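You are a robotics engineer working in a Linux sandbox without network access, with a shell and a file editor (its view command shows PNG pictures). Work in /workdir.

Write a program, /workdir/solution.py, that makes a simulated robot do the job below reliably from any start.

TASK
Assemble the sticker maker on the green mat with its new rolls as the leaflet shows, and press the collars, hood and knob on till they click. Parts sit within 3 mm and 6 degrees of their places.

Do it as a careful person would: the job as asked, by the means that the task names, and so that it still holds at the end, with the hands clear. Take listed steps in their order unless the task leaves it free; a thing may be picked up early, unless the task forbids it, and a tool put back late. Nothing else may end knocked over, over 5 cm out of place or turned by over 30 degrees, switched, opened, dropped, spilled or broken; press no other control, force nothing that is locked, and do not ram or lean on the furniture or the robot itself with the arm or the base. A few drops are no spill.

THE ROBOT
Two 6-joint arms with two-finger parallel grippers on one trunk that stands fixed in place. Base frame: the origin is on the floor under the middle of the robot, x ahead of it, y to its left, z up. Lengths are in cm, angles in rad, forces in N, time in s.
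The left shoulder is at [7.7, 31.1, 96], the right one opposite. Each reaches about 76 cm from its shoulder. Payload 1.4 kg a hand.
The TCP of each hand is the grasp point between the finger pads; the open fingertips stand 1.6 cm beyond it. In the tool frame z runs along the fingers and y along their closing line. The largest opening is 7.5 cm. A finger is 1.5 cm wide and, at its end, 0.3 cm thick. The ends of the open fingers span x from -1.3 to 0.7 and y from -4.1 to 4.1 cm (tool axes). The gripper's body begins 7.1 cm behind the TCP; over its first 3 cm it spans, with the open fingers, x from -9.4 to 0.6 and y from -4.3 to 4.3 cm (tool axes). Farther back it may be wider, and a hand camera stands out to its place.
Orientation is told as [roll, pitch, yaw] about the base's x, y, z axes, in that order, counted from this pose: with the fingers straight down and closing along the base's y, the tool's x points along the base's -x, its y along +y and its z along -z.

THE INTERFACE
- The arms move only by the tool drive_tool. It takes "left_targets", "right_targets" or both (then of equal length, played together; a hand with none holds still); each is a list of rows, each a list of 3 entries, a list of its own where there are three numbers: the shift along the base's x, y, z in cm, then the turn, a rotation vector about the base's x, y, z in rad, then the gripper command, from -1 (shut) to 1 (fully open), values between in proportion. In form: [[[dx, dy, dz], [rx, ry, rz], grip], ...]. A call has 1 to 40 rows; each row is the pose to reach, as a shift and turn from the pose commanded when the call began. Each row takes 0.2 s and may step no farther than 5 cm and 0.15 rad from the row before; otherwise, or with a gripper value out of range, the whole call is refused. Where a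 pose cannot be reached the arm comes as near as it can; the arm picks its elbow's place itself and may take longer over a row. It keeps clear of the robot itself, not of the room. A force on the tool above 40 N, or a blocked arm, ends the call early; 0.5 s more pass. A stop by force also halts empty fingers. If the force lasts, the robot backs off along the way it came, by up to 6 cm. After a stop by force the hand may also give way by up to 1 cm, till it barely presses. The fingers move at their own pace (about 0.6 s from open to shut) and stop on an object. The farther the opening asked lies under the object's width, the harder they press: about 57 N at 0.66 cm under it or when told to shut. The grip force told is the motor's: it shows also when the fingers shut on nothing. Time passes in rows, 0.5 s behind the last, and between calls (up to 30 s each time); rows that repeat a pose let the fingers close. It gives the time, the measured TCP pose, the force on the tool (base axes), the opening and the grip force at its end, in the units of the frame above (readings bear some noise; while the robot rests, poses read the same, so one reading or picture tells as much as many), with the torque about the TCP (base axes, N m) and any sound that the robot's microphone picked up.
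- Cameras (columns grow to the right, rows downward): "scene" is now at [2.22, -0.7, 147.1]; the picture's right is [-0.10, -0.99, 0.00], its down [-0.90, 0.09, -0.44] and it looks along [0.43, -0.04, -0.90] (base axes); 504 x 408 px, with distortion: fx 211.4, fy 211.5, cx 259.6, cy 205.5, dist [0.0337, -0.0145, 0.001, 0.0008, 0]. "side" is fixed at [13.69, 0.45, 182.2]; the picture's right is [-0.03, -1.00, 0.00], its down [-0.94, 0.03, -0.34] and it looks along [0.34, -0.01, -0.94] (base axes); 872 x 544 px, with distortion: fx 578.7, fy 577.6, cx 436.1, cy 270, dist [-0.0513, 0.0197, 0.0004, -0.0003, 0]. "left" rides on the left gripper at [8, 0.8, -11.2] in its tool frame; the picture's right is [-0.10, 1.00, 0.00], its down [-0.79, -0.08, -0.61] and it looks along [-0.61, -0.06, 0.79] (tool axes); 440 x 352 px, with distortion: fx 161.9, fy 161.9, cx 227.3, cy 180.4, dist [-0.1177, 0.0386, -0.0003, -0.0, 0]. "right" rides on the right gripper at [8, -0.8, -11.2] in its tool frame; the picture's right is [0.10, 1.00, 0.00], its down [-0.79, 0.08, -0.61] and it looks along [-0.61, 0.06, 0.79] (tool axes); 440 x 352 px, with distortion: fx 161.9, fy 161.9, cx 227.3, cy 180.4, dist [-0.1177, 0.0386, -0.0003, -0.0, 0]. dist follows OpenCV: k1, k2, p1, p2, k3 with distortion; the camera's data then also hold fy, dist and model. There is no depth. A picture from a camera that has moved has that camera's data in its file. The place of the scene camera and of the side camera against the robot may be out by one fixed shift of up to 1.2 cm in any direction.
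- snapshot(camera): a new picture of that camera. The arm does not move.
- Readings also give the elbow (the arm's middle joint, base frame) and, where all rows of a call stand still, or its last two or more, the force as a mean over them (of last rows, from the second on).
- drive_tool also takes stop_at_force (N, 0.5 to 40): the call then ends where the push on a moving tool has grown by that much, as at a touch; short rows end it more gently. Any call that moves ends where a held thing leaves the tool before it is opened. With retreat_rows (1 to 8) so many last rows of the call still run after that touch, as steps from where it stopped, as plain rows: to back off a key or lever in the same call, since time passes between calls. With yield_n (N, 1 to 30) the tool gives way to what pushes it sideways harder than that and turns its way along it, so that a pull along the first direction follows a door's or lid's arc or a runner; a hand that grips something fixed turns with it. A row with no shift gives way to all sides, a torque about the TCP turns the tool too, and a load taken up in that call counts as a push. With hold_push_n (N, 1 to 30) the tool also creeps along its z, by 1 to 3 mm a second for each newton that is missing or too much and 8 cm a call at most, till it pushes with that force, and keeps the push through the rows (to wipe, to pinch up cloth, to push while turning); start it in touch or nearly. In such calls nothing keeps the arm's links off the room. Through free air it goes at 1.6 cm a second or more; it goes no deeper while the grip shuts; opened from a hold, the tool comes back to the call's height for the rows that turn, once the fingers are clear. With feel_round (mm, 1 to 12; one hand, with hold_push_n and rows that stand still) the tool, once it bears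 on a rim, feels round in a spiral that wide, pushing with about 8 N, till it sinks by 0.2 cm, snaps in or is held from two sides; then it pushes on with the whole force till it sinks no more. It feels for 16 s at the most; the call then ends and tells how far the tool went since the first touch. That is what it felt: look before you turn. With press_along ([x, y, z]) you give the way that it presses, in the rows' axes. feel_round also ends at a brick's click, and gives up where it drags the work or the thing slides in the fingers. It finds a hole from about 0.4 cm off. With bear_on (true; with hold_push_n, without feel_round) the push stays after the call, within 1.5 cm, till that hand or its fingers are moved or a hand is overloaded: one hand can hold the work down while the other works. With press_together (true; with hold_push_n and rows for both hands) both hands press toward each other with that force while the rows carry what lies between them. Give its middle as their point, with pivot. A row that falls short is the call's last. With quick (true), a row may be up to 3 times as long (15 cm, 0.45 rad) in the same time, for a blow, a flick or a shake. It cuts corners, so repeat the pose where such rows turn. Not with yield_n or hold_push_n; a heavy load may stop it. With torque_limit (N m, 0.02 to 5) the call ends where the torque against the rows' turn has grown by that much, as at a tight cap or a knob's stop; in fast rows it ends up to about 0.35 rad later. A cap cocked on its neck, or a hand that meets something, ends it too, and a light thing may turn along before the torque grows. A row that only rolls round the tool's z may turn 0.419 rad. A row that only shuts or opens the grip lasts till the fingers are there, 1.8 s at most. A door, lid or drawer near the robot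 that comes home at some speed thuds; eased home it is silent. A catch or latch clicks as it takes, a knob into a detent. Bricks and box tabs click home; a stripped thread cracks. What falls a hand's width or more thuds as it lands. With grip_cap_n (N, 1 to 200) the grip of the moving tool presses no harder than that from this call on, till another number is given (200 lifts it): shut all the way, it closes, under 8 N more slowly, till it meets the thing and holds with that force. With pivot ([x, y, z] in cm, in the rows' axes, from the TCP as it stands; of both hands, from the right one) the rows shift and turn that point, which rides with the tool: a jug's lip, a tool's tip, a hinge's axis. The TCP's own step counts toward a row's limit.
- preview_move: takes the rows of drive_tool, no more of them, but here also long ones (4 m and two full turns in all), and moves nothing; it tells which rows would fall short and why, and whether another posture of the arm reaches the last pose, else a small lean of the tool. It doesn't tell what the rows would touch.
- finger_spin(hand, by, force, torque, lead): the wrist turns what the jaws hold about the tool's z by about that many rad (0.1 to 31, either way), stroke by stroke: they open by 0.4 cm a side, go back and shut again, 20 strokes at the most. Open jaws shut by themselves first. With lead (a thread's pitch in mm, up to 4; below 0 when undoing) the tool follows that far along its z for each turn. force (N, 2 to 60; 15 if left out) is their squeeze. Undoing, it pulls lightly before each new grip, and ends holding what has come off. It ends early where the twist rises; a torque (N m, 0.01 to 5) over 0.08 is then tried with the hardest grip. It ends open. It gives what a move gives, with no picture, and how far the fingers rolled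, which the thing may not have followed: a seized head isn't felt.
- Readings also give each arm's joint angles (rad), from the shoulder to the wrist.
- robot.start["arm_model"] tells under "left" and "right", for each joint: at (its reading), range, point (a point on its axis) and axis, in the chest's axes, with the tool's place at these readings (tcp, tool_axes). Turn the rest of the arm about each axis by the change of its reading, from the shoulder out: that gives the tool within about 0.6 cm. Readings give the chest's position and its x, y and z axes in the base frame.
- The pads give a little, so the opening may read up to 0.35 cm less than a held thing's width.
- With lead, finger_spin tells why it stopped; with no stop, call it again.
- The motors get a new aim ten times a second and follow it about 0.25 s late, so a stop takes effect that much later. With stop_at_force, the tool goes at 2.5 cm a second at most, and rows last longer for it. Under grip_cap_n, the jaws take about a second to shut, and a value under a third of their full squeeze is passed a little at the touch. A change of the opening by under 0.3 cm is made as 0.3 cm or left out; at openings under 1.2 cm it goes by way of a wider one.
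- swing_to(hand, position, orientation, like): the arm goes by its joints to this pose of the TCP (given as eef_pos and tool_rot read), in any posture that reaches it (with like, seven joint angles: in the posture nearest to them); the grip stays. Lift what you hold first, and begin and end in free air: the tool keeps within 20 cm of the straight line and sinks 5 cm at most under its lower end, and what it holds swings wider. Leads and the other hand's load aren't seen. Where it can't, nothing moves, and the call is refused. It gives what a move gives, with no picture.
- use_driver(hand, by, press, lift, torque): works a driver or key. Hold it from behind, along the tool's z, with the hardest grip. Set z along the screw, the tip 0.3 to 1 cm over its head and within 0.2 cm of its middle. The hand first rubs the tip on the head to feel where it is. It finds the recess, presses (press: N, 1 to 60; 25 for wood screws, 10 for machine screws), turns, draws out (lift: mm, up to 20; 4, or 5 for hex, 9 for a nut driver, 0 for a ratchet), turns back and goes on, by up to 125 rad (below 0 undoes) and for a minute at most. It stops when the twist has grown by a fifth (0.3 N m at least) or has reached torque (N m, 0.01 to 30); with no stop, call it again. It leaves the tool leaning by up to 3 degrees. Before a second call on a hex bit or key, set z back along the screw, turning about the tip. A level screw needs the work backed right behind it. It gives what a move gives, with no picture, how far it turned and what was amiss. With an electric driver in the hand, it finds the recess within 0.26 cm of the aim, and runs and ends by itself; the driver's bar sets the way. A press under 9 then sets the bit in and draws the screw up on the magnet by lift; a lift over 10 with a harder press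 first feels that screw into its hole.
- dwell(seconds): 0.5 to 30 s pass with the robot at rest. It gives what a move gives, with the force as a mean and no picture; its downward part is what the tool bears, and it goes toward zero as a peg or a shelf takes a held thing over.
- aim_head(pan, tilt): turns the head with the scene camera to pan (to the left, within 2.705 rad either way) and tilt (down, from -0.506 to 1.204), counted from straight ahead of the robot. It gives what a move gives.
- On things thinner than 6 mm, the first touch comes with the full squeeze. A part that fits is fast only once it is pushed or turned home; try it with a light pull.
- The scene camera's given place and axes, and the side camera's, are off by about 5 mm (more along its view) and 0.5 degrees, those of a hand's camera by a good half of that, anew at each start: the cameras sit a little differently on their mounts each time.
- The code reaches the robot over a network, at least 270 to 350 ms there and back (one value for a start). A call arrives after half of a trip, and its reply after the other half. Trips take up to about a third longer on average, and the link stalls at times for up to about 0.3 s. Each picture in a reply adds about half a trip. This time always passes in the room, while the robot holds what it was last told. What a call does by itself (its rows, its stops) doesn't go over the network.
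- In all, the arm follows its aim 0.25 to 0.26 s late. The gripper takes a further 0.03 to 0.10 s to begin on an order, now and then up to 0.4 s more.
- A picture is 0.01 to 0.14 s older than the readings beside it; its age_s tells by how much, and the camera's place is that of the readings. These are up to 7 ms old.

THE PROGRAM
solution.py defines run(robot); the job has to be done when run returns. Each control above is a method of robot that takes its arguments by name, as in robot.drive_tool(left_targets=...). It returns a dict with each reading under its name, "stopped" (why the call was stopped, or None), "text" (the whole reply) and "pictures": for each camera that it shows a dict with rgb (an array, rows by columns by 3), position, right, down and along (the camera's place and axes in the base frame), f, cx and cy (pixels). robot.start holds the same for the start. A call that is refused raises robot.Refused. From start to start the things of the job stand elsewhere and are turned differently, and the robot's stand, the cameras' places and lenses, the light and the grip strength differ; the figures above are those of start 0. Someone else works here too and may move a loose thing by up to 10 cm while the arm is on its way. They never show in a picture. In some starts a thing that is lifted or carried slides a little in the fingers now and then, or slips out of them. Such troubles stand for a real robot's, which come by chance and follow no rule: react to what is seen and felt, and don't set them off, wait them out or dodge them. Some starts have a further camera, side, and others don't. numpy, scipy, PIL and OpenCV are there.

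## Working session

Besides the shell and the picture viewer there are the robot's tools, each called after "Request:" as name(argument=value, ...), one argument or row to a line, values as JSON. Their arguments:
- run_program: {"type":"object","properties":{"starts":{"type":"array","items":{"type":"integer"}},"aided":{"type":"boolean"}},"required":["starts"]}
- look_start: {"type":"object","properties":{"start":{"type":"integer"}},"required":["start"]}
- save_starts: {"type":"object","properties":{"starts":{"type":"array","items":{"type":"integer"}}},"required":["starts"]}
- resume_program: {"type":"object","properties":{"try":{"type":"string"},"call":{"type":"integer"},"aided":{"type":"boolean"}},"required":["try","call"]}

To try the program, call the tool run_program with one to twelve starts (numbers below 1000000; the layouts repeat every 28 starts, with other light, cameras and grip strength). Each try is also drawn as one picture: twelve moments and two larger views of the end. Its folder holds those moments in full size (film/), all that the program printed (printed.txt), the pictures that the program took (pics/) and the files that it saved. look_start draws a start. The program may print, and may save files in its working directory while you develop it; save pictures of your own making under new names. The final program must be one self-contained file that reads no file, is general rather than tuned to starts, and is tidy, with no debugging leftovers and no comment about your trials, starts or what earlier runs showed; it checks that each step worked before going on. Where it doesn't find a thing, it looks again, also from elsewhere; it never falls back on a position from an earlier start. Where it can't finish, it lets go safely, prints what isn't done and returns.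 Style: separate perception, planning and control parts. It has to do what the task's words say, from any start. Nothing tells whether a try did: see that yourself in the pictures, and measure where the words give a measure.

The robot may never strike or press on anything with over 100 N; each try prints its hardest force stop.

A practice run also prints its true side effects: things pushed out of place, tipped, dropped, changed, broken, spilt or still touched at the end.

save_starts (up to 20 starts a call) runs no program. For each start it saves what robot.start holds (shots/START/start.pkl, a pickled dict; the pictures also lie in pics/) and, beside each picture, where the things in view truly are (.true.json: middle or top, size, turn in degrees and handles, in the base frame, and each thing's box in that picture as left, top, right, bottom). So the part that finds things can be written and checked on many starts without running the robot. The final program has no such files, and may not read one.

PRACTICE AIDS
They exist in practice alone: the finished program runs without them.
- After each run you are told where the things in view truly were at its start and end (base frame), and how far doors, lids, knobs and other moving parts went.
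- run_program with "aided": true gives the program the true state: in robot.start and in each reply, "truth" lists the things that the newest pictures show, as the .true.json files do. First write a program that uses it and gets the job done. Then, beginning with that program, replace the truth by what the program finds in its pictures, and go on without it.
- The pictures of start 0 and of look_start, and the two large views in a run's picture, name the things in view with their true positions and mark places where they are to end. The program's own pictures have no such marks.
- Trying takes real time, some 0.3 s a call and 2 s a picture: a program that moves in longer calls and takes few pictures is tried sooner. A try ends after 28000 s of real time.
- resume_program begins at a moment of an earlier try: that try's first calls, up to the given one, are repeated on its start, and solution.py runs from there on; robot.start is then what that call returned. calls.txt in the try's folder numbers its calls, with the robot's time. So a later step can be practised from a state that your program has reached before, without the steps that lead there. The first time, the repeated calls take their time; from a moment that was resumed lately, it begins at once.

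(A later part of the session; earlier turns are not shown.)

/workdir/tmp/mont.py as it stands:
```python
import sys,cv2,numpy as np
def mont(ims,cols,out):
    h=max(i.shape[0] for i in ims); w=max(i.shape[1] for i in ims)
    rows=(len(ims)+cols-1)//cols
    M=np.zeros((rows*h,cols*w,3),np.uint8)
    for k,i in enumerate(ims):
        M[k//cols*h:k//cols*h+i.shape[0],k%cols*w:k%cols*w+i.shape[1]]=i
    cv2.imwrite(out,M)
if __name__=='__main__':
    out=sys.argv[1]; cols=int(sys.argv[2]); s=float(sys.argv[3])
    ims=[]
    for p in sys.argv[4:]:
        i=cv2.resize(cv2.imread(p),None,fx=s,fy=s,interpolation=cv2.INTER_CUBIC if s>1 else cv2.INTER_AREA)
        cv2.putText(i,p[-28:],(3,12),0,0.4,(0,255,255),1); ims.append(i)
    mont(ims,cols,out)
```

```bash
cd /workdir; cat src/20_camera.py; cat dev/tools.py dev/spy.py
```

```text
# =============================================================================================
# Perception: cameras
# =============================================================================================

MAT_HALF = np.array([16., 33.])
MAT_THICKNESS = 0.9
MAT_HEIGHT = 74.9
GRID_STEP = 2.
GRID_ORIGIN = np.array([0., 1.])
FULL_OPENING = 7.5

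# A finger's outline as its own camera sees it (tool frame, y outward from the pad).
FINGER_BACK = np.array([[.72, .243, 1.22], [.69, .435, .32], [.66, .596, -.48],
                        [.66, .746, -1.28], [.66, 1.298, -2.58], [.64, 1.865, -3.88]])
FINGER_SLANT = np.array([[-.726, .012, 1.12], [-1.663, .016, .12], [-2.685, .079, -1.08],
                         [-3.642, .153, -2.08], [-4.575, .225, -3.08]])
FINGER_TIP = np.array([.564, .13, 1.6])
# Cross sections of a finger: z, least x, greatest x, thickness.
FINGER_SECTIONS = np.array([[1.6, -.45, .6, .2], [.3, -1.5, .7, .45], [-1.3, -2.9, .7, .78],
                            [-3.1, -4.7, .7, 1.6], [-4.3, -7., .7, 2.1], [-5., -9.5, .7, 2.4],
                            [-6.6, -9.7, .8, 2.6]])


def sample(image, uv):
    """Bilinear samples of a float image."""
    x = np.clip(uv[..., 0], 0, image.shape[1] - 1.001)
    y = np.clip(uv[..., 1], 0, image.shape[0] - 1.001)
    i, j = y.astype(int), x.astype(int)
    a, b = y - i, x - j
    if image.ndim == 3:
        a, b = a[..., None], b[..., None]
    return ((image[i, j] * (1 - b) + image[i, j + 1] * b) * (1 - a)
            + (image[i + 1, j] * (1 - b) + image[i + 1, j + 1] * b) * a)


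def profiles(image, uv, normals, reach):
    """The image's change along each normal, at half-pixel offsets up to the reach."""
    offsets = np.arange(-reach - 1, reach + 1.01, .5)
    line = uv[:, None] + normals[:, None] * offsets[:, None]
    along = .6 * (normals[:, ::-1] * [1, -1])[:, None]
    values = (sample(image, line - along) + sample(image, line) + sample(image, line + along)) / 3
    return offsets[1:-1], values[:, 2:] - values[:, :-2]


def best_peaks(offsets, strength, preference=1.):
    """Sub-pixel place and height of the best local maximum in each row."""
    middle = strength[:, 1:-1]
    is_peak = (middle >= strength[:, :-2]) & (middle > strength[:, 2:]) & (middle > 0)
    k = np.argmax(middle * is_peak * preference, 1) + 1
    rows = np.arange(len(k))
    a, b, c = strength[rows, k - 1], strength[rows, k], strength[rows, k + 1]
    fine = np.clip(.25 * (a - c) / np.minimum(a - 2 * b + c, -1e-6), -.5, .5)
    return offsets[k] + fine, b * is_peak.any(1)


class View:
    """A picture, its lens and the pose of its camera."""

    def __init__(self, picture):
        self.rgb = np.ascontiguousarray(picture['rgb'], np.uint8)
        self.height, self.width = self.rgb.shape[:2]
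        self.focal = np.array([picture['f'], picture.get('fy', picture['f'])], float)
        self.centre = np.array([picture['cx'], picture['cy']], float)
        self.dist = np.array(picture.get('dist', np.zeros(5)), float)
        u, _, v = np.linalg.svd(np.array([picture[k] for k in ('right', 'down', 'along')]).T)
        self.told = pose(u @ v, picture['position'])
        self.frame = self.told
        self.blocked = np.zeros((self.height, self.width), bool)
        self.on_grid = False

    @property
    def eye(self):
        return self.frame[:3, 3]

    def project(self, points, frame=None):
        frame = self.frame if frame is None else frame
        local = (points - frame[:3, 3]) @ frame[:3, :3]
        depth = np.maximum(local[..., 2], 1e-2)
        x, y = local[..., 0] / depth, local[..., 1] / depth
        r2 = np.minimum(x * x + y * y, 6.)
        k1, k2, p1, p2, k3 = self.dist
        gain = 1 + r2 * (k1 + r2 * (k2 + r2 * k3))
        bent = np.stack([x * gain + 2 * p1 * x * y + p2 * (r2 + 2 * x * x),
                         y * gain + p1 * (r2 + 2 * y * y) + 2 * p2 * x * y], -1)
        return bent * self.focal + self.centre

    def rays(self, uv):
        """Directions of pixels in the camera's own frame."""
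        lens = np.array([[self.focal[0], 0, self.centre[0]], [0, self.focal[1], self.centre[1]],
                         [0, 0, 1]])
        flat = cv2.undistortPointsIter(np.asarray(uv, float).reshape(-1, 1, 2), lens, self.dist,
                                       None, None, (3, 30, 1e-7))[:, 0]
        return np.c_[flat, np.ones(len(flat))]

    def on_plane(self, uv, z):
        rays = self.rays(uv) @ self.frame[:3, :3].T
        return self.eye + rays * ((z - self.eye[2]) / np.minimum(rays[:, 2], -1e-3))[:, None]

    def shows(self, uv, border=4):
        """Which pixels lie in the picture and are not covered by the hand."""
        inside = (uv >= border).all(-1) & (uv < [self.width - border, self.height - border]).all(-1)
        spots = np.where(inside[..., None], uv + .5, 0).astype(int)
        return inside & ~self.blocked[spots[..., 1], spots[..., 0]]

    def block_hand(self, mount, opening):
        """Marks the pixels that the camera's own gripper covers."""
        mask = np.zeros(self.blocked.shape, np.uint8)
        solids = [[(x, y, z) for x in (-9., .9) for y in (-4.3, 0, 4.3) for z in (-6.5, -8.5)]]
        for sign in (-1, 1):
            for pair in zip(FINGER_SECTIONS[:-1], FINGER_SECTIONS[1:]):
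                solids.append([(x, sign * (opening / 2 + y), z) for z, low, high, thick in pair
                               for x in (low, high) for y in (0, thick)])
        for solid in solids:
            uv = np.clip(self.project(np.array(solid), mount), -2000, 2000)
            cv2.fillConvexPoly(mask, cv2.convexHull(np.round(uv).astype(np.int32)), 1)
        mask[int(self.project(np.array([1., 0, -7.5]), mount)[1]):, 80:-80] = 1
        self.blocked = cv2.dilate(mask, np.ones((3, 3), np.uint8)) > 0


def finger_outline(opening):
    """Points on both fingers' outlines, with the outline's direction and its outward side."""
    rows = [np.r_[FINGER_TIP, 0, 1, 0, 0, 0, 1]] * 3
    for line, outward in ((FINGER_BACK, 1), (FINGER_SLANT, -1)):
        for a, b in zip(line[:-1], line[1:]):
            rows += [np.r_[a + (b - a) * t, b - a, 0, outward, 0] for t in (.17, .5, .83)]
    rows = np.array(rows).reshape(-1, 3, 3)
    rows[:, 0, 1] += opening / 2
    return np.swapaxes(np.r_[rows, rows * [1, -1, 1]], 0, 1)


def fit_mount(told, views, opening):
    """The camera's true pose on its gripper, from the dark outline of the open fingers."""
    points, tangents, outward = finger_outline(opening)
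    images = [np.log(view.rgb.astype(np.float32).mean(2) + 40) for view in views]
    lens, prior, twist = views[0], np.diag([10.] * 3 + [4e4] * 3), np.zeros(6)
    for reach in (12, 9, 6, 4, 3, 2, 2, 2):
        mount = twisted(told, twist)
        uv = lens.project(points, mount)
        normals = unit(lens.project(points + .01 * tangents, mount) - uv)[:, ::-1] * [1, -1]
        normals *= np.sign(((lens.project(points + .01 * outward, mount) - uv) * normals).sum(1))[:, None]
        slopes = [profiles(image, uv, normals, reach) for image in images]
        miss, height = best_peaks(slopes[0][0], np.mean([slope for _, slope in slopes], 0))
        jac = np.array([((lens.project(points, twisted(told, twist + 1e-5 * e)) - uv) * normals).sum(1)
                        for e in np.eye(6)]).T / 1e-5
        weight = 10 * np.clip(height / .15, 0, 1) / (1 + (miss / (.3 * reach)) ** 2)
        twist += np.linalg.solve(jac.T @ (jac * weight[:, None]) + prior,
                                 jac.T @ (weight * miss) - prior @ twist)
    return twisted(told, twist), np.median(abs(miss))


# ---- The mat and its grid ----

def mat_and_wood(rgb):
    """Masks of the mat's green and of the table's wood."""
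    r, g, b = np.moveaxis(rgb.astype(np.float32) + 4, -1, 0)
    green = (g > 1.12 * r) & (g > 1.03 * b) & (b > .88 * r) & (b > .66 * g)
    wood = (r > 1.15 * g) & (r < 1.65 * g) & (g > 1.15 * b) & (g < 1.7 * b) & (r > 70)
    return green, wood


def find_mat(view):
    """The mat's pose in the robot's base frame and how green it is, from an overview picture."""
    cell = .25
    xs, ys = np.arange(0, 100, cell), np.arange(-80, 80, cell)
    cells = np.stack(np.meshgrid(xs, ys, [MAT_HEIGHT], indexing='ij'), -1)[:, :, 0]
    green, wood = mat_and_wood(cv2.medianBlur(view.rgb, 3))
    evidence = green.astype(np.float32) - wood
    inner, outer = (tuple(int(2 * (half + rim) / cell) + 1 for half in MAT_HALF[::-1]) for rim in (0, 2))
    best = None
    for yaw in np.radians(np.arange(-12, 12.1, .5)):
        uv = view.project(cells @ about(2, yaw).T, view.told).astype(np.float32)
        flat = cv2.remap(evidence, uv[..., 0], uv[..., 1], cv2.INTER_LINEAR)
        inside = cv2.boxFilter(flat, -1, inner, normalize=False, borderType=cv2.BORDER_CONSTANT)
        score = 2 * inside - cv2.boxFilter(flat, -1, outer, normalize=False, borderType=cv2.BORDER_CONSTANT)
        at = np.unravel_index(np.argmax(score), score.shape)
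        if best is None or score[at] > best[0]:
            best = score[at], pose(about(2, yaw), about(2, yaw) @ cells[at]), inside[at] / np.prod(inner)
    return best[1:]


def grid_ridges(view):
    """Sub-pixel points on the mat's pale lines, with each line's normal and strength."""
    green = mat_and_wood(cv2.medianBlur(view.rgb, 7))[0] & ~view.blocked
    green = cv2.erode(green.astype(np.uint8), np.ones((5, 5), np.uint8), borderValue=0) > 0
    light = cv2.GaussianBlur(np.log(view.rgb.astype(np.float32).mean(2) + 10), (0, 0), .9)
    gx, gy = (cv2.Sobel(light, cv2.CV_32F, i, 1 - i, ksize=1) / 2 for i in (1, 0))
    xx, yy = (cv2.Sobel(light, cv2.CV_32F, i, 2 - i, ksize=1) for i in (2, 0))
    xy = cv2.Sobel(light, cv2.CV_32F, 1, 1, ksize=3) / 4
    angle = .5 * np.arctan2(cv2.GaussianBlur(-2 * xy, (0, 0), 1.5), cv2.GaussianBlur(yy - xx, (0, 0), 1.5))
    nx, ny = np.cos(angle), np.sin(angle)
    bend = xx * nx * nx + 2 * xy * nx * ny + yy * ny * ny
    offset = -(gx * nx + gy * ny) / np.minimum(bend, -1e-6)
    sharpest = (xx + yy) / 2 - np.hypot((xx - yy) / 2, xy)
    ridge = green & (bend < -.02) & (bend < .8 * sharpest) & (abs(offset) * np.maximum(abs(nx), abs(ny)) < .55)
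    rows, columns = np.nonzero(ridge)
    normals = np.c_[nx[ridge], ny[ridge]]
    return np.c_[columns, rows] + normals * offset[ridge][:, None], normals, -bend[ridge]


GridFit = namedtuple('GridFit', 'frame share count spread')


def lock_on_grid(frame, focal, rays, planes, weight, height_doubt):
    """Fits a camera pose to the grid's lines, starting with those in the thick of the view."""
    turn, eye, every = frame[:3, :3].copy(), frame[:3, 3].copy(), np.arange(len(rays))
    normal = planes @ turn.T
    along = (abs(normal[:, 1]) < abs(normal[:, 0])).astype(int)
    across = 1 - along
    out = rays @ turn.T
    usable = (out[:, 2] < -.25 * length(out)) & (abs(normal[every, along]) < .25)
    if usable.sum() < 40:
        return GridFit(frame, 0., 0, np.full(6, 9.))
    slope = out[:, :2] / np.maximum(-out[:, 2:], 1e-3)
    vote = weight * usable / (1 + (slope ** 2).sum(1))
    seed = slope[np.argmin(length(slope - np.average(slope, 0, vote)) + 1e3 * ~usable)]
    far = length(slope - seed) * eye[2]
    vote = vote * np.exp(-(far / 6) ** 2)
    heights = eye[2] + np.arange(-height_doubt, height_doubt, .1)
    waves = np.stack([np.exp(2j * np.pi / GRID_STEP * np.outer(heights, slope[across == k, k]))
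                      @ vote[across == k] for k in (0, 1)], 1)
    best = np.argmax(abs(waves).sum(1))
    eye[2] = heights[best]
    eye[:2] += wrapped(GRID_ORIGIN - np.angle(waves[best]) * GRID_STEP / (2 * np.pi) - eye[:2], GRID_STEP)
    direction, prior, total = np.eye(3)[along], np.diag([0, 0, 1., 300, 300, 300]), np.zeros(6)
    for scale, radius in ((3, 5), (2, 6), (1.5, 8), (1, 11), (1, 15), (1, 22), (.7, 40), (.5, 99), (.4, 99), (.4, 99)):
        out = rays @ turn.T
        hit = (eye - out * (eye[2] / np.minimum(out[:, 2], -1e-3))[:, None])[every, across]
        line = np.zeros(rays.shape)
        line[every, across] = hit - wrapped(hit - GRID_ORIGIN[across], GRID_STEP)
        plane = np.cross(line - eye, direction)
        size = length(plane)[:, None]
        miss = (plane / size * out).sum(1) * focal
        jac = np.c_[np.cross(out, direction), np.cross(out, plane)] / size * focal
        trust = weight * usable * (far < radius) / (1 + (miss / scale) ** 2) ** 2
        information = jac.T @ (jac * trust[:, None]) + 1e-3 * np.eye(6)
        step = np.linalg.solve(information + prior, -jac.T @ (trust * miss) - prior @ total)
        total += step
        eye, turn = eye + step[:3], rotation(step[3:]) @ turn
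    count = int(((abs(miss) < .7) & usable).sum())
    return GridFit(pose(turn, eye), count / usable.sum(), count, .3 * np.sqrt(np.diag(np.linalg.inv(information))))


def cell_costs(view, frame, shifts):
    """How badly the mat's edges in the picture go with each shift of the camera by whole cells."""
    rows, columns = (a.ravel() for a in np.mgrid[2:view.height:4, 2:view.width:4])
    green, wood = (mask[rows, columns] for mask in mat_and_wood(cv2.medianBlur(view.rgb, 3)))
    out = view.rays(np.c_[columns, rows]) @ frame[:3, :3].T
    steep = (out[:, 2] < -.25 * length(out)) & ~view.blocked[rows, columns]
    hits = frame[:2, 3] - out[:, :2] * (frame[2, 3] / np.minimum(out[:, 2:], -1e-3))
    beyond = (abs(hits + shifts[:, None]) - MAT_HALF).max(-1)
    wrong = green & (beyond > .5) & (beyond < 5) | wood & (beyond < -.5) & (beyond > -5)
    return .3 * (wrong & steep).sum(1)


def register_on_grid(view, doubt):
    """The camera's pose from the grid, given a guess in view.frame that is off by about doubt.

    Returns the fit and by how much its grid cell beats the next best one, or None.
    """
    uv, normals, strength = grid_ridges(view)
    if len(uv) < 80:
        return None
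    rays = view.rays(uv)
    planes = unit(np.cross(rays, view.rays(uv + normals[:, ::-1] * [1, -1])))
    weight = np.minimum(strength, .1) * 10
    guess = turn = view.frame[:3, :3]
    for scale in (.2, .12, .08, .06, .05, .05):
        normal = planes @ turn.T
        direction = np.eye(3)[(abs(normal[:, 1]) < abs(normal[:, 0])).astype(int)]
        miss, jac = (normal * direction).sum(1), np.cross(normal, direction)
        trust = weight / (1 + (miss / scale) ** 2) ** 2
        turn = rotation(np.linalg.solve(jac.T @ (jac * trust[:, None]) + .01 * np.eye(3), -jac.T @ (trust * miss))) @ turn
    lever = np.array([0, 0, 12.])
    anchor = apply(view.frame, lever)
    starts = [turn, guess] + [about(axis, angle) @ turn for axis in (0, 1) for angle in (-.04, .04)]
    best = None
    for start in starts:
        fit = lock_on_grid(pose(start, anchor - start @ lever), view.focal[0], rays, planes, weight,
                           min(.5 + 2 * doubt, 3.))
        if best is None or fit.share > best.share:
            best = fit
        if best.share > .88:
            break
    if best.share < .7 or best.count < 70:
        return None
    off = apply(best.frame, lever)[:2] - anchor[:2]
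    shifts = GRID_STEP * (np.mgrid[-2:3, -2:3].reshape(2, -1).T - np.round(off / GRID_STEP))
    costs = cell_costs(view, best.frame, shifts) + .5 * (length(off + shifts) / doubt) ** 2
    first, second = np.argsort(costs)[:2]
    return best._replace(frame=shifted(best.frame, np.r_[shifts[first], 0])), costs[second] - costs[first]

import pickle,glob,sys,os,time
sys.path.insert(0,'/workdir/tmp'); sys.path.insert(0,'/workdir/dev')
from lib import *
from mont import mont
np.set_printoptions(precision=2,suppress=True,linewidth=170)
KIND={'sticker maker base':'base','adhesive roll':'adhesive roll','pinch roller':'roller','backing paper roll':'backing roll','take-up spool':'spool','exit guide':'guide','retaining collar':'collar','clear hood':'hood','winding knob':'knob'}
def mkview(d):
    v=View.__new__(View); v.__dict__.update(d); return v
def load(run):
    mat,V=pickle.load(open(f'/workdir/runs/{run}/views.pkl','rb')); log=pickle.load(open(f'/workdir/runs/{run}/log.pkl','rb'))
    return mat,[mkview(d) for d in V],log
def alltruth(log):
    out=[]
    for n,k,r in log[::-1]:
        for t in r.get('truth') or []:
            if not any(o['name']==t['name'] and (length(np.array(o['centre'])-t['centre'])<1 or KIND.get(t['name']) not in('roller','collar')) for o in out): out.append(t)
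    return out
def draw(v,things,ctr,s=5,half=45,step=.12,col=(255,255,0)):
    c=np.round(v.project(np.array(ctr,float))).astype(int)-half
    im=cv2.warpAffine(np.ascontiguousarray(v.rgb[...,::-1]),np.array([[s,0,-c[0]*s],[0,s,-c[1]*s]],float),(2*half*s,2*half*s),flags=cv2.INTER_CUBIC)
    for shape,M in things:
        eye=apply(inverse(M),v.eye); P,_=edge_points(shape,eye,step); P=P[~hides(shape,P,eye)]
        for p in (v.project(apply(M,P))-c)*s:
            if abs(p).max()<5000: cv2.circle(im,tuple(np.round(p).astype(int)),0,col,1)
    return im
RUNS=['010_start1','010_start9']+['011_start%d'%s for s in (0,4,5,12,13,14,15,17,18,20,25,27)]
def truth_mat(log,mat):
    m=[t for t in alltruth(log) if 'board' in t['name']]
    return flat_pose(*m[0]['centre'],np.radians(m[0]['yaw']+90)) if m else flat_pose(55,-2,74.9)
def truth_things(log,mat):
    Mt=truth_mat(log,mat); out=[]
    for t in alltruth(log):
        if t['name'] in KIND: out.append((KIND[t['name']],apply(inverse(Mt),t['centre']),np.radians(t['yaw'])-yaw_of(Mt),t['tilt']))
    return out
def load2(run):
    mat,V=pickle.load(open(f'/workdir/runs/{run}/views.pkl','rb')); log=pickle.load(open(f'/workdir/runs/{run}/log.pkl','rb')); out={}
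    for d in V:
        v=mkview(d); v.rgb=np.ascontiguousarray(log[v.call][2]['pictures'][v.arm]['rgb'],np.uint8); v.blocked=np.unpackbits(v.blocked)[:v.height*v.width].reshape(v.height,v.width)>0; out[v.call]=v
    return mat,out,log
def tr(log,call,name,mat):
    return [(apply(inverse(mat),t['centre']),t['tilt'],t['yaw']) for t in log[call][2].get('truth') or [] if name in t['name']]
def shot(v,ctr,s=5,half=45,kinds=None):
    th=[(SHAPES[k],f) for k,f in v.things if f is not None and (kinds is None or k in kinds)]
    if v.load: th.append((SHAPES[v.load[0]],v.frame@inverse(v.mount)@v.load[1]))
    if ctr is None: ctr=(v.frame@inverse(v.mount))[:3,3]
    im=draw(v,th,ctr,s,half,.25); cv2.putText(im,str(v.call),(4,16),0,.6,(0,255,255),2); return im
import pickle
np.set_printoptions(precision=2,suppress=True,linewidth=170)
class Spy:
    def __init__(s,robot):
        s.r=robot; s.start=robot.start; s.Refused=robot.Refused; s.log=[('start',{},robot.start)]; s.truth=robot.start.get('truth')
    def __getattr__(s,n):
        def f(**k):
            r=getattr(s.r,n)(**k); s.log.append((n,k,r))
            if r.get('truth'): s.truth=r['truth']
            return r
        return f
    def save(s): pickle.dump(s.log,open('log.pkl','wb'))
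```

```bash
cd /workdir; grep -n "" runs/018_start11/log.txt | sed -n 1,140p | cut -c1-150
```

```text
1:  32 LEG roller left c4.5 w2.0 take y2 p5 [ 2.74 25.02] t0 put y-30 p5 [ 4.57 -1.19] t0 
2:  35    refit roller [-0.3 -0.0 -0.0 | 0.0 -0.0 0.0] 0.73 n62 
3:  37    refit roller [0.1 0.1 -0.0 | -0.0 -0.0 -0.0] 0.69 n65 
4:  41    refit roller [-0.1 -0.0 -0.0 | -0.0 -0.0 -0.0] 0.63 n70 
5:  41    grasp [-0.3 -0.0 1.6 | -0.0 0.1 -0.0]
6:  43    held [0.1 0.0 -1.7 | 0.0 0.1 0.0] [0.0 -0.0 0.0 | -0.0 0.0 0.0] 1.9
7:  45    inhand [0.4 -0.1 0.0 | 0.0 0.7 -0.0] 0.56/0.70 n43 w1.90
8:  47    inhand [0.3 -0.0 -0.6 | 0.0 -0.4 -0.0] 0.75/0.70 n42 w1.90
9:  47    refit base [-0.1 0.1 -0.0 | 0.0 0.0 0.0] 0.77 n671 
10:  49    inhand [0.2 -0.0 -0.5 | 0.0 -0.3 -0.0] 0.77/0.70 n43 w1.90
11:  49    refit base [0.0 -0.0 -0.0 | 0.0 0.0 -0.0] 0.79 n639 
12:  52    inhand [0.3 -0.1 -0.3 | 0.1 0.0 -0.0] 0.79/0.70 n43 w1.90
13:  52    refit base [-0.0 -0.0 0.0 | 0.0 0.0 -0.0] 0.81 n619 
14:  53    hover [0.3 0.2 41.2 | -0.0 -0.1 0.1]
15:  54    touch [1.3 -0.6 33.4 | -0.1 -0.4 0.1]
16:  55    wiggled [0.7 -0.1 27.8 | -0.0 -0.1 -0.1]
17:  57    press 0 [-0.2, 1.2, 4.2]
18:  59    inhand [0.3 -0.1 -0.2 | 0.0 0.3 -0.0] 0.64/0.70 n25 w1.90
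19:  59    pressed [0.1 -0.7 0.1 | 0.1 0.2 -0.0]
20:  62    seated roller [-0.3 -0.7 0.2 | -0.1 0.5 0.0] 0.85 n48 
21:  62 LEG roller left c5.0 w2.0 take y9 p5 [-4.97 31.95] t0 put y-0 p5 [ 2.47 -1.19] t0 
22:  64 !! The roller is no longer where it was.
23:  64 !! Note: the roller has been moved.
24:  71 LEG roller left c5.0 w2.0 take y-11 p5 [-8.21 23.3 ] t0 put y-0 p5 [ 2.47 -1.19] t0 
25:  73    refit roller [-0.3 0.1 -0.0 | 0.0 -0.0 0.0] 0.71 n62 
26:  75    refit roller [0.1 -0.0 -0.0 | -0.0 -0.0 -0.0] 0.70 n64 
27:  79    refit roller [0.0 0.1 -0.0 | -0.0 -0.0 -0.0] 0.68 n68 
28:  80    grasp [0.7 0.2 0.6 | 0.1 -0.2 -0.1]
29:  82    held [-0.4 0.0 -1.1 | -0.0 -0.2 -0.0] [0.0 -0.1 0.0 | 0.0 -0.0 -0.0] 1.82
30:  84    inhand [-0.2 0.0 0.3 | -0.2 0.2 0.0] 0.61/0.68 n45 w1.82
31:  86    inhand [0.1 -0.0 -0.0 | -0.0 0.1 0.0] 0.75/0.68 n46 w1.82
32:  86    refit base [0.1 -0.3 0.0 | 0.0 -0.0 -0.0] 0.71 n676 
33:  88    inhand [0.0 -0.1 -0.0 | -0.1 -0.1 0.0] 0.78/0.68 n46 w1.82
34:  88    refit base [0.0 0.0 0.0 | 0.0 -0.0 -0.0] 0.71 n658 
35:  93    inhand [0.1 0.0 -0.1 | -0.1 0.0 0.0] 0.78/0.68 n46 w1.82
36:  93    refit base [-0.0 -0.0 0.0 | -0.0 -0.0 0.0] 0.71 n653 
37:  96    hover [-1.7 0.9 39.4 | 0.3 0.3 -0.0]
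38:  97    touch [-0.4 0.1 34.1 | 0.0 -0.1 0.1]
39:  98    wiggled [1.2 0.3 33.2 | -0.1 -0.3 -0.3]
40: 103    inhand [0.1 -0.1 -0.3 | 0.0 -0.1 -0.0] 0.78/0.68 n46 w1.82
41: 103    refit base [-0.0 0.0 0.0 | -0.0 -0.0 -0.0] 0.72 n650 
42: 103    hover [-0.2 0.0 42.0 | 0.1 0.2 -0.0]
43: 104    touch [-0.4 0.7 31.0 | 0.0 -0.0 0.0]
44: 105    wiggled [-0.4 -0.4 26.8 | -0.3 0.0 0.1]
45: 107    press 0 [-2.2, 1.4, 6.1]
46: 109    inhand [-0.1 -0.1 -0.1 | 0.0 -0.3 -0.0] 0.71/0.68 n29 w1.82
47: 109    pressed [-0.1 0.1 -0.1 | -0.1 0.1 0.3]
48: 112    seated roller [0.0 -0.1 0.1 | -0.7 0.0 -0.0] 0.83 n47 
49: 112 LEG guide right c4.6 w0.4 take y90 p5 [-10.47  -6.  ] t0 put y90 p5 [ 1.91 -5.62] t0 
50: 115    refit guide [-0.0 -0.4 -0.0 | -0.0 -0.0 0.3] 0.65 n69 
51: 117    refit guide [0.2 -0.0 0.0 | -0.0 -0.0 -0.6] 0.66 n73 
52: 121    refit guide [-0.1 -0.4 -0.0 | -0.0 0.0 0.8] 0.60 n80 
53: 123    grasp [0.6 0.9 2.0 | 0.1 -0.1 0.0]
54: 125    held [7.6 -3.8 -2.6 | 1.1 -0.1 8.4] [0.0 0.0 0.0 | 0.0 0.0 0.0] 0.3
55: 127    inhand [-0.1 0.5 1.8 | -0.4 8.3 -0.2] 0.52/0.43 n53 w0.30
56: 127 !! The guide has slid in the fingers.
57: 129    inhand [-7.6 0.6 -6.1 | 0.2 -1.5 -0.1] 0.73/0.52 n37 w0.30
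58: 129 !! The guide has slid in the fingers.
59: 129    refit base [0.2 -0.2 0.0 | 0.0 0.0 -0.1] 0.73 n632 
60: 131    inhand [-1.3 0.1 -1.6 | 0.2 0.7 0.1] 0.76/0.73 n32 w0.30
61: 131 !! The guide has slid in the fingers.
62: 131    refit base [0.1 -0.1 0.0 | 0.0 0.0 -0.0] 0.76 n590 
63: 136    inhand [1.0 0.3 -0.5 | -0.5 -0.4 -0.2] 0.71/0.76 n33 w0.30
64: 136    refit base [0.1 -0.0 0.0 | 0.0 -0.0 0.0] 0.74 n545 
65: 139    hover [-0.8 1.5 16.3 | 0.2 0.2 -0.1]
66: 140    touch [-0.7 1.8 15.4 | 0.3 0.2 -0.5]
67: 141    wiggled [-0.4 1.6 14.7 | 0.6 0.1 -1.2]
68: 148    inhand [2.0 0.6 -1.9 | -0.3 1.2 0.2] 0.65/0.76 n32 w0.30
69: 148 !! The guide has slid in the fingers.
70: 148    refit base [0.2 -0.1 0.0 | 0.0 0.0 0.7] 0.72 n540 
71: 151    hover [-1.0 -0.7 17.3 | 0.3 0.2 -0.3]
72: 152    touch [-0.9 -0.8 15.9 | 0.3 0.3 -0.4]
73: 153    wiggled [-0.9 -0.5 15.1 | 0.9 0.6 -1.3]
74: 160    inhand [0.2 0.2 0.3 | -0.5 3.6 -0.0] 0.70/0.65 n30 w0.30
75: 160 !! The guide has slid in the fingers.
76: 160    refit base [0.2 0.1 -0.0 | 0.0 0.0 0.7] 0.73 n542 
77: 163    hover [-1.0 -0.9 16.0 | 0.0 0.0 0.0]
78: 164    touch [-1.1 -0.6 15.2 | 0.1 0.3 -0.0]
79: 165    wiggled [-1.5 0.3 14.4 | 1.1 0.9 -0.8]
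80: 172    inhand [-0.5 0.1 0.1 | -0.4 0.8 0.0] 0.71/0.70 n28 w0.30
81: 172    refit base [0.2 0.2 -0.0 | 0.0 0.0 0.4] 0.73 n528 
82: 175    hover [-0.8 0.0 16.2 | -0.2 -0.1 0.1]
83: 176    touch [-0.7 0.3 15.6 | -0.2 -0.1 0.1]
84: 177    wiggled [-0.5 0.5 15.1 | 0.2 -0.1 -0.4]
85: 184    inhand [-0.3 0.1 0.5 | -0.1 0.5 0.0] 0.67/0.70 n31 w0.34
86: 184    refit base [0.3 0.2 -0.0 | 0.0 0.0 0.3] 0.73 n526 
87: 187    hover [-0.8 0.2 16.1 | 0.0 -0.1 -0.1]
88: 188    touch [-0.8 0.2 15.5 | 0.0 -0.1 -0.2]
89: 189    wiggled [-0.4 0.7 14.5 | 0.4 0.5 -0.8]
90: 196    inhand [-0.3 0.2 -0.2 | -0.2 0.6 0.1] 0.68/0.70 n29 w0.34
91: 196    refit base [0.2 0.2 -0.0 | -0.0 0.0 0.4] 0.73 n524 
92: 199    hover [-0.7 0.9 15.9 | 0.0 -0.2 0.2]
93: 200    touch [-0.5 0.6 15.0 | -0.1 -0.2 0.1]
94: 201    wiggled [-0.4 0.6 14.8 | 0.1 -0.2 0.3]
95: 202 !! Note: the guide does not go onto its place.
96: 205    inhand [0.2 0.1 0.8 | -0.3 -0.0 -0.0] 0.69/0.70 n31 w0.30
97: 209    inhand [-1.2 -0.1 1.4 | -0.5 -0.9 -0.3] 0.74/0.70 n29 w0.30
98: 214 !! The guide is no longer where it was.
99: 214 !! Note: the guide has been moved.
100: 227 LEG guide right c5.0 w0.4 take y96 p21 [ 2.59 -5.31] t22 put y92 p0 [ 2.3  -5.66] t0 
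101: 229    refit guide [0.7 -0.8 -0.2 | -1.2 -1.0 -0.4] 0.82 n175 
102: 231    refit guide [0.0 -0.2 -0.1 | -0.1 0.0 -0.1] 0.82 n185 
103: 236    refit guide [-0.0 -1.0 0.3 | -1.1 0.1 -0.0] 0.80 n195 
104: 238    grasp [1.1 0.3 -0.6 | 0.1 -0.1 0.1]
105: 240    held [-2.2 -1.0 0.6 | -0.3 1.1 4.5] [0.0 0.0 0.0 | 0.0 0.0 0.0] 0.3
106: 242    inhand [-2.2 -0.3 0.8 | -0.1 -9.2 -0.2] 0.65/0.88 n27 w0.30
107: 242 !! The guide has slid in the fingers.
108: 244    inhand [-0.1 0.3 -0.9 | -0.1 2.3 -0.0] 0.78/0.65 n24 w0.30
109: 244    refit base [0.7 -0.5 0.0 | 0.0 0.0 3.0] 0.68 n513 
110: 246    inhand [2.9 -0.9 4.5 | -0.4 3.5 -0.7] 0.67/0.65 n34 w0.30
111: 246 !! The guide has slid in the fingers.
112: 246    refit base [-0.0 -0.0 0.0 | -0.0 0.0 0.0] 0.65 n480 
113: 251    inhand [-0.6 0.2 -2.0 | 1.2 -1.6 0.4] 0.73/0.67 n32 w0.30
114: 251 !! The guide has slid in the fingers.
115: 251    refit base [-0.0 -0.2 0.0 | 0.0 -0.0 0.0] 0.71 n511 
116: 254    hover [1.0 0.1 13.4 | -0.1 -0.1 0.0]
117: 255    touch [-1.7 0.4 7.9 | -0.4 0.2 0.2]
118: 256    wiggled [2.0 -0.2 7.6 | 0.1 -0.4 0.1]
119: 258    press 0 [0.2, 0.4, 8.9]
120: 260    inhand [-0.9 0.6 -5.1 | -0.1 2.6 0.6] 0.78/0.73 n27 w0.30
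121: 260 !! The guide has slid in the fingers.
122: 260    pressed [4.7 1.6 12.8 | -2.6 -1.2 -0.5]
123: 263    press 0 [0.6, 0.0, 10.6]
124: 265    inhand [0.7 0.2 -1.3 | -0.2 3.3 0.0] 0.86/0.78 n25 w0.30
125: 265 !! The guide has slid in the fingers.
126: 265    pressed [4.6 1.3 14.2 | -5.9 -2.0 -0.5]
127: 268    press 0 [1.7, 2.1, 15.3]
128: 270    inhand [0.4 0.1 -0.4 | -0.2 1.7 -0.1] 0.85/0.86 n25 w0.30
129: 270    pressed [5.2 0.9 14.3 | -6.0 -2.2 -0.6]
130: 270 !! Note: the guide does not go home.
131: 273    inhand [0.5 0.1 -0.5 | -0.2 2.0 -0.1] 0.73/0.86 n25 w0.30
132: 277    inhand [1.2 -0.1 0.9 | -0.0 1.4 0.0] 0.84/0.86 n15 w0.30
133: 283    refit guide [1.4 7.8 0.8 | 5.2 -5.2 6.2] 0.51 n34 
134: 285 !! The guide is no longer where it was.
135: 301 LEG guide right c4.9 w0.4 take y95 p20 [ 2.74 -5.35] t20 put y95 p0 [ 2.66 -5.79] t0 
136: 303    refit guide [-0.6 1.2 0.4 | 1.9 0.5 1.2] 0.79 n180 
137: 305    refit guide [0.4 0.3 -0.0 | 0.1 -0.4 -0.6] 0.79 n172 
138: 309    refit guide [0.0 -0.6 -0.4 | -1.9 -0.2 -0.0] 0.78 n181 
139: 311    grasp [0.9 -1.0 0.8 | 0.0 -0.0 -0.3]
140: 313    held [-12.4 0.9 2.4 | -1.2 19.2 19.7] [0.0 0.0 0.0 | 0.0 0.0 0.0] 0.3
```

```bash
cd /workdir; grep -n "LEG\|!!" runs/018_start11/log.txt | sed -n 1,200p | cut -c1-150 | grep -v slid | head -70; echo; grep -n "LEG\|!!" runs/018_start7/log.txt | cut -c1-150 | grep -v slid | head -50
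```

```text
1:  32 LEG roller left c4.5 w2.0 take y2 p5 [ 2.74 25.02] t0 put y-30 p5 [ 4.57 -1.19] t0 
21:  62 LEG roller left c5.0 w2.0 take y9 p5 [-4.97 31.95] t0 put y-0 p5 [ 2.47 -1.19] t0 
22:  64 !! The roller is no longer where it was.
23:  64 !! Note: the roller has been moved.
24:  71 LEG roller left c5.0 w2.0 take y-11 p5 [-8.21 23.3 ] t0 put y-0 p5 [ 2.47 -1.19] t0 
49: 112 LEG guide right c4.6 w0.4 take y90 p5 [-10.47  -6.  ] t0 put y90 p5 [ 1.91 -5.62] t0 
95: 202 !! Note: the guide does not go onto its place.
98: 214 !! The guide is no longer where it was.
99: 214 !! Note: the guide has been moved.
100: 227 LEG guide right c5.0 w0.4 take y96 p21 [ 2.59 -5.31] t22 put y92 p0 [ 2.3  -5.66] t0 
130: 270 !! Note: the guide does not go home.
134: 285 !! The guide is no longer where it was.
135: 301 LEG guide right c4.9 w0.4 take y95 p20 [ 2.74 -5.35] t20 put y95 p0 [ 2.66 -5.79] t0 
157: 336 LEG spool left c4.5 w4.2 take y-64 p15 [-14.68 -12.59] t0 put y-33 p15 [ 7.91 -5.17] t0 
197: 412 !! Note: the spool does not go home.
201: 421 LEG spool left c4.5 w4.2 take y-10 p20 [ 8.13 18.  ] t0 put y-33 p20 [ 7.91 -5.15] t0 
242: 506 !! Note: the spool does not go onto its place.
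246: 517 LEG spool left c4.5 w4.2 take y-10 p20 [ 8.1 18. ] t0 put y-33 p20 [ 7.89 -5.16] t0 
281: 578 !! Note: the spool does not go home.
285: 587 LEG spool left c4.5 w4.2 take y-10 p20 [ 7.8  18.02] t0 put y-33 p20 [ 7.9  -5.16] t0 
323: 654 LEG adhesive roll left c4.3 w5.0 take y-4 p10 [15.9  26.43] t0 put y-33 p10 [6.61 5.27] t0 
358: 709 LEG backing roll left c4.3 w5.0 take y13 p-0 [-15.3   28.91] t0 put y-13 p-0 [0.06 4.5 ] t0 
378: 738 LEG collar left c4.5 w2.4 take y-22 p5 [-5.88 13.82] t0 put y-33 p5 [6.64 5.27] t0 
399: 771 !! Note: the left hand was stopped (stopped in row 4 (left hand): the arm was blocked; the commanded pose is now the measured one).
404: 784 !! Note: the collar is not where it was.
405: 854 !! Note: the collar is not to be found.
406: 925 !! Note: the collar is not to be found.
407: 996 !! Note: the collar is not to be found.
408:1067 !! Note: the collar is not to be found.
409:1138 !! Note: the collar is not to be found.
410:1209 !! Note: the collar is not to be found.
411:1280 !! Note: the collar is not to be found.
412:1351 !! Note: the collar is not to be found.
413:1422 !! Note: the collar is not to be found.
414:1493 !! Note: the collar is not to be found.
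415:1494 !! LEFT ['collar', 'collar', 'hood', 'knob']

1:  43 !! The hood is no longer where it was.
2:  43 !! The roller is no longer where it was.
3:  80 LEG roller left c5.0 w2.0 take y-3 p15 [-8.17 26.91] t0 put y-30 p15 [ 4.58 -1.2 ] t0 
23: 116 LEG roller left c5.6 w2.0 take y-27 p25 [14.38  7.82] t0 put y0 p25 [ 2.46 -1.2 ] t0 
48: 161 LEG guide right c4.6 w0.4 take y90 p-0 [-10.48  -6.03] t0 put y90 p0 [ 1.92 -5.67] t0 
69: 198 !! Note: the base is not where it was.
80: 217 !! The guide is no longer where it was.
81: 217 !! Note: the guide has been moved.
82: 230 LEG guide right c4.5 w0.4 take y91 p1 [-10.36  -0.1 ] t3 put y79 p0 [-0.87 -5.5 ] t0 
110: 273 !! Note: the guide does not go home.
115: 285 !! The guide is no longer where it was.
116: 285 !! Note: the guide has been moved.
117: 292 !! Note: there is no way to take the guide to its place.
118: 293 !! Note: there is no way to take the guide to its place.
119: 294 !! Note: there is no way to take the guide to its place.
120: 295 !! Note: there is no way to take the guide to its place.
121: 296 !! Note: there is no way to take the guide to its place.
122: 297 !! Note: there is no way to take the guide to its place.
123: 298 !! Note: there is no way to take the guide to its place.
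124: 299 !! LEFT ['guide', 'spool', 'adhesive roll', 'backing roll', 'collar', 'collar', 'hood', 'knob']
```

```bash
cd /workdir; awk '/LEG spool/{f=1} f' runs/018_start11/log.txt | grep -v "refit base\|inhand" | head -120 | cut -c1-130
```

```text
 336 LEG spool left c4.5 w4.2 take y-64 p15 [-14.68 -12.59] t0 put y-33 p15 [ 7.91 -5.17] t0 
 339    refit spool [-0.1 0.0 -0.0 | -0.0 -0.0 3.2] 0.58 n210 
 341    refit spool [0.0 0.2 -0.0 | -0.0 -0.0 1.6] 0.57 n216 
 345    refit spool [-0.1 -0.1 -0.0 | -0.0 -0.0 2.1] 0.52 n221 
 346    grasp [0.6 -0.2 0.4 | -0.0 -0.1 0.2]
 348    held [-1.5 0.0 -0.7 | -0.8 -0.2 -3.2] [0.0 -0.2 0.0 | 0.0 -0.0 -0.0] 4.07
 362    hover [-1.2 0.6 27.6 | 0.1 0.2 -0.0]
 363    touch [0.5 -1.0 27.1 | -0.1 -0.1 -0.0]
 364    wiggled [2.4 -1.7 26.6 | -0.5 -0.6 -0.1]
 374    hover [2.2 -2.2 33.8 | -0.3 -0.5 -0.2]
 375    touch [1.5 -1.8 25.6 | -0.4 -0.5 -0.1]
 376    wiggled [5.1 -4.6 26.1 | -0.9 -1.6 -0.1]
 386    hover [1.8 -1.2 31.4 | -0.5 -0.2 0.1]
 387    touch [2.0 -1.2 26.4 | -0.6 -0.3 0.1]
 388    wiggled [5.9 -2.8 26.4 | -1.3 -0.9 0.0]
 396    hover [0.3 -0.7 28.7 | -0.3 0.1 -0.0]
 397    touch [-2.0 -0.5 21.2 | -0.0 0.5 -0.0]
 398    wiggled [-0.6 -0.6 21.0 | -0.0 0.1 0.1]
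 400    press 0 [-0.1, 0.5, 6.8]
 402    pressed [0.2 -0.5 7.3 | -0.3 -0.1 0.0]
 405    press 0 [-3.4, 3.2, 10.0]
 407    pressed [0.3 -0.8 6.8 | -0.4 -0.2 0.0]
 410    press 0 [-0.3, 1.1, 12.9]
 412    pressed [0.5 -0.8 6.3 | -0.3 -0.1 -0.1]
 412 !! Note: the spool does not go home.
 421    refit spool [0.7 0.2 -0.0 | -0.0 -0.0 -0.0] 0.60 n209 
 421 LEG spool left c4.5 w4.2 take y-10 p20 [ 8.13 18.  ] t0 put y-33 p20 [ 7.91 -5.15] t0 
 423    refit spool [0.0 -0.0 0.0 | -0.0 -0.0 -0.2] 0.63 n214 
 425    refit spool [0.0 -0.0 -0.0 | 0.0 -0.0 -0.0] 0.62 n217 
 428    refit spool [-0.0 0.0 -0.0 | 0.0 -0.0 -0.1] 0.59 n222 
 428    grasp [-0.3 -0.6 0.8 | -0.0 -0.2 -0.2]
 430    held [-0.3 -0.0 -0.8 | 0.1 -0.2 0.3] [0.0 0.1 0.0 | -0.2 -0.0 0.1] 4.03
 444    hover [1.5 0.2 27.9 | -0.1 -0.2 -0.0]
 445    touch [0.8 -0.1 24.7 | -0.1 -0.2 -0.0]
 446    wiggled [2.5 -1.8 27.4 | -0.7 -1.0 -0.3]
 456    hover [-0.1 -0.1 28.6 | -0.2 -0.2 -0.2]
 457    touch [1.8 -1.3 26.4 | -0.4 -0.6 -0.2]
 458    wiggled [1.2 -3.9 25.4 | -0.7 -0.8 -0.4]
 468    hover [-1.8 -0.7 26.9 | 0.2 0.1 -0.1]
 469    touch [-0.1 0.7 25.1 | 0.1 -0.1 0.1]
 470    wiggled [-0.2 -0.7 24.4 | -0.4 -0.2 0.0]
 480    hover [-0.8 1.6 25.7 | 0.2 0.3 0.2]
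 481    touch [-0.1 0.6 24.9 | 0.0 0.1 0.1]
 482    wiggled [1.7 0.2 25.8 | -0.5 -0.3 0.3]
 492    hover [-0.7 0.3 27.3 | -0.1 0.1 -0.0]
 493    touch [-0.0 -0.5 25.3 | -0.2 -0.1 -0.1]
 494    wiggled [1.2 -0.6 26.8 | -0.6 -0.6 0.0]
 503    hover [-0.1 -0.6 28.4 | -0.0 0.1 0.1]
 504    touch [-0.8 -0.2 23.9 | -0.0 0.1 0.1]
 505    wiggled [-0.3 -1.2 24.2 | -0.6 -0.4 0.2]
 506 !! Note: the spool does not go onto its place.
 517    refit spool [0.4 -0.9 -0.0 | -0.0 -0.0 -0.1] 0.59 n213 
 517 LEG spool left c4.5 w4.2 take y-10 p20 [ 8.1 18. ] t0 put y-33 p20 [ 7.89 -5.16] t0 
 519    refit spool [-0.0 -0.0 -0.0 | -0.0 -0.0 -0.3] 0.64 n216 
 521    refit spool [0.0 0.0 -0.0 | -0.0 -0.0 -0.3] 0.61 n218 
 524    refit spool [0.0 0.1 0.0 | 0.0 0.0 -0.2] 0.60 n223 
 524    grasp [-0.3 0.2 0.5 | -0.1 0.0 -0.1]
 526    held [-0.7 0.0 -1.8 | 0.2 -0.2 0.4] [0.0 -0.0 0.0 | -0.1 -0.0 0.0] 4.03
 540    hover [-0.0 1.1 27.2 | 0.0 0.1 0.2]
 541    touch [1.5 -0.9 27.3 | -0.2 -0.3 0.2]
 542    wiggled [2.1 -0.6 27.3 | -0.5 -0.6 0.2]
 552    hover [-0.9 -0.2 27.8 | -0.0 0.3 -0.2]
 553    touch [-0.7 -0.9 24.6 | -0.1 0.1 -0.3]
 554    wiggled [0.7 -1.5 25.8 | -0.2 -0.5 -0.2]
 562    hover [-0.2 0.8 27.7 | 0.2 0.0 0.1]
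 563    touch [-0.4 -0.4 22.8 | 0.1 -0.1 -0.1]
 564    wiggled [-0.1 -1.2 19.5 | -0.1 0.1 0.1]
 566    press 0 [-3.3, 2.1, 6.1]
 568    pressed [0.9 -0.6 5.8 | -0.3 0.1 0.1]
 571    press 0 [-2.0, 1.6, 9.2]
 573    pressed [0.8 -1.0 4.9 | -0.3 0.0 0.1]
 576    press 0 [0.3, 0.3, 12.8]
 578    pressed [1.0 -1.2 3.9 | -0.4 -0.1 0.1]
 578 !! Note: the spool does not go home.
 587    refit spool [-0.4 0.4 0.0 | -0.0 -0.0 -0.0] 0.62 n213 
 587 LEG spool left c4.5 w4.2 take y-10 p20 [ 7.8  18.02] t0 put y-33 p20 [ 7.9  -5.16] t0 
 589    refit spool [-0.0 -0.0 -0.0 | -0.0 -0.0 -0.1] 0.61 n215 
 591    refit spool [0.1 0.1 0.0 | -0.0 0.0 -0.3] 0.59 n218 
 595    refit spool [-0.0 0.0 -0.0 | 0.0 -0.0 -0.1] 0.60 n222 
 595    grasp [-0.9 0.1 0.2 | 0.0 0.0 -0.1]
 597    held [0.8 0.0 -0.6 | 0.1 0.1 0.3] [0.0 0.1 0.0 | -0.2 -0.0 0.1] 4.07
 611    hover [1.7 0.4 31.1 | -0.2 -0.2 0.2]
 612    touch [1.6 -0.4 25.7 | -0.3 -0.4 0.2]
 613    wiggled [5.8 -3.3 26.1 | -1.1 -1.4 0.3]
 621    hover [0.2 0.1 27.9 | -0.1 0.1 0.2]
 622    touch [1.5 -1.6 26.7 | -0.2 -0.4 0.1]
 623    wiggled [3.2 -2.9 26.3 | -0.7 -0.9 0.1]
 632    hover [-0.5 0.2 27.9 | -0.1 0.3 0.2]
 633    touch [-0.6 0.7 21.7 | -0.1 0.2 0.3]
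 634    wiggled [0.1 -0.4 23.7 | -0.7 0.0 0.3]
 640    hover [-0.5 -0.2 28.2 | 0.1 0.1 0.0]
 641    touch [-0.5 -0.5 24.2 | 0.1 0.1 0.0]
 642    wiggled [-0.6 -0.9 19.7 | 0.2 -0.2 -0.3]
 644    press 0 [0.5, -0.4, 5.2]
 646    pressed [0.7 -0.4 3.7 | 0.0 -0.5 -0.4]
 649    press 0 [0.5, -0.1, 8.1]
 651    pressed [0.8 -0.5 0.2 | 0.2 -0.3 -0.3]
 654    seated spool [0.4 -0.5 0.3 | -0.1 -0.1 -0.0] 0.64 n187 
 654 LEG adhesive roll left c4.3 w5.0 take y-4 p10 [15.9  26.43] t0 put y-33 p10 [6.61 5.27] t0 
 656    refit adhesive roll [-0.2 0.0 -0.0 | -0.0 -0.0 1.1] 0.87 n124 
 658    refit adhesive roll [0.0 -0.1 -0.0 | -0.0 -0.0 -1.3] 0.85 n128 
 661    refit adhesive roll [-0.1 0.1 -0.0 | -0.0 -0.0 -0.3] 0.79 n133 
 661    grasp [-0.6 0.7 -0.5 | 0.2 -0.3 -0.3]
 663    held [0.5 0.0 -0.5 | 0.6 -0.1 3.2] [0.0 -0.0 0.0 | 0.2 -0.0 -0.0] 4.86
 676    hover [-0.3 0.0 41.9 | -0.2 0.1 0.1]
 677    touch [-0.5 -0.3 39.0 | -0.2 -0.1 -0.1]
 678    wiggled [-0.0 0.1 38.5 | -0.4 -0.6 0.1]
 683    hover [0.2 -0.5 41.9 | -0.1 -0.1 -0.0]
 684    touch [-0.2 -1.7 38.4 | 0.1 -0.1 -0.2]
 685    wiggled [0.5 -0.9 38.7 | 0.1 -0.4 -0.2]
 691    hover [-0.5 -0.3 40.9 | 0.0 0.0 -0.1]
 692    touch [0.8 -1.9 40.6 | 0.0 -0.6 -0.1]
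 693    wiggled [0.6 -1.9 38.8 | -0.4 -0.8 -0.2]
 700    hover [0.5 -0.1 42.3 | -0.0 -0.2 0.1]
 701    touch [0.3 0.6 38.7 | 0.0 -0.3 0.1]
 702    wiggled [0.0 -0.7 30.9 | -0.6 -0.1 0.0]
 704    press 0 [-1.6, 0.3, 4.3]
 706    pressed [0.2 -0.1 0.5 | -0.3 0.2 0.1]
 709    seated adhesive roll [0.1 0.2 0.8 | -0.2 0.2 0.0] 0.82 n80 
 709 LEG backing roll left c4.3 w5.0 take y13 p-0 [-15.3   28.91] t0 put y-13 p-0 [0.06 4.5 ] t0 
```

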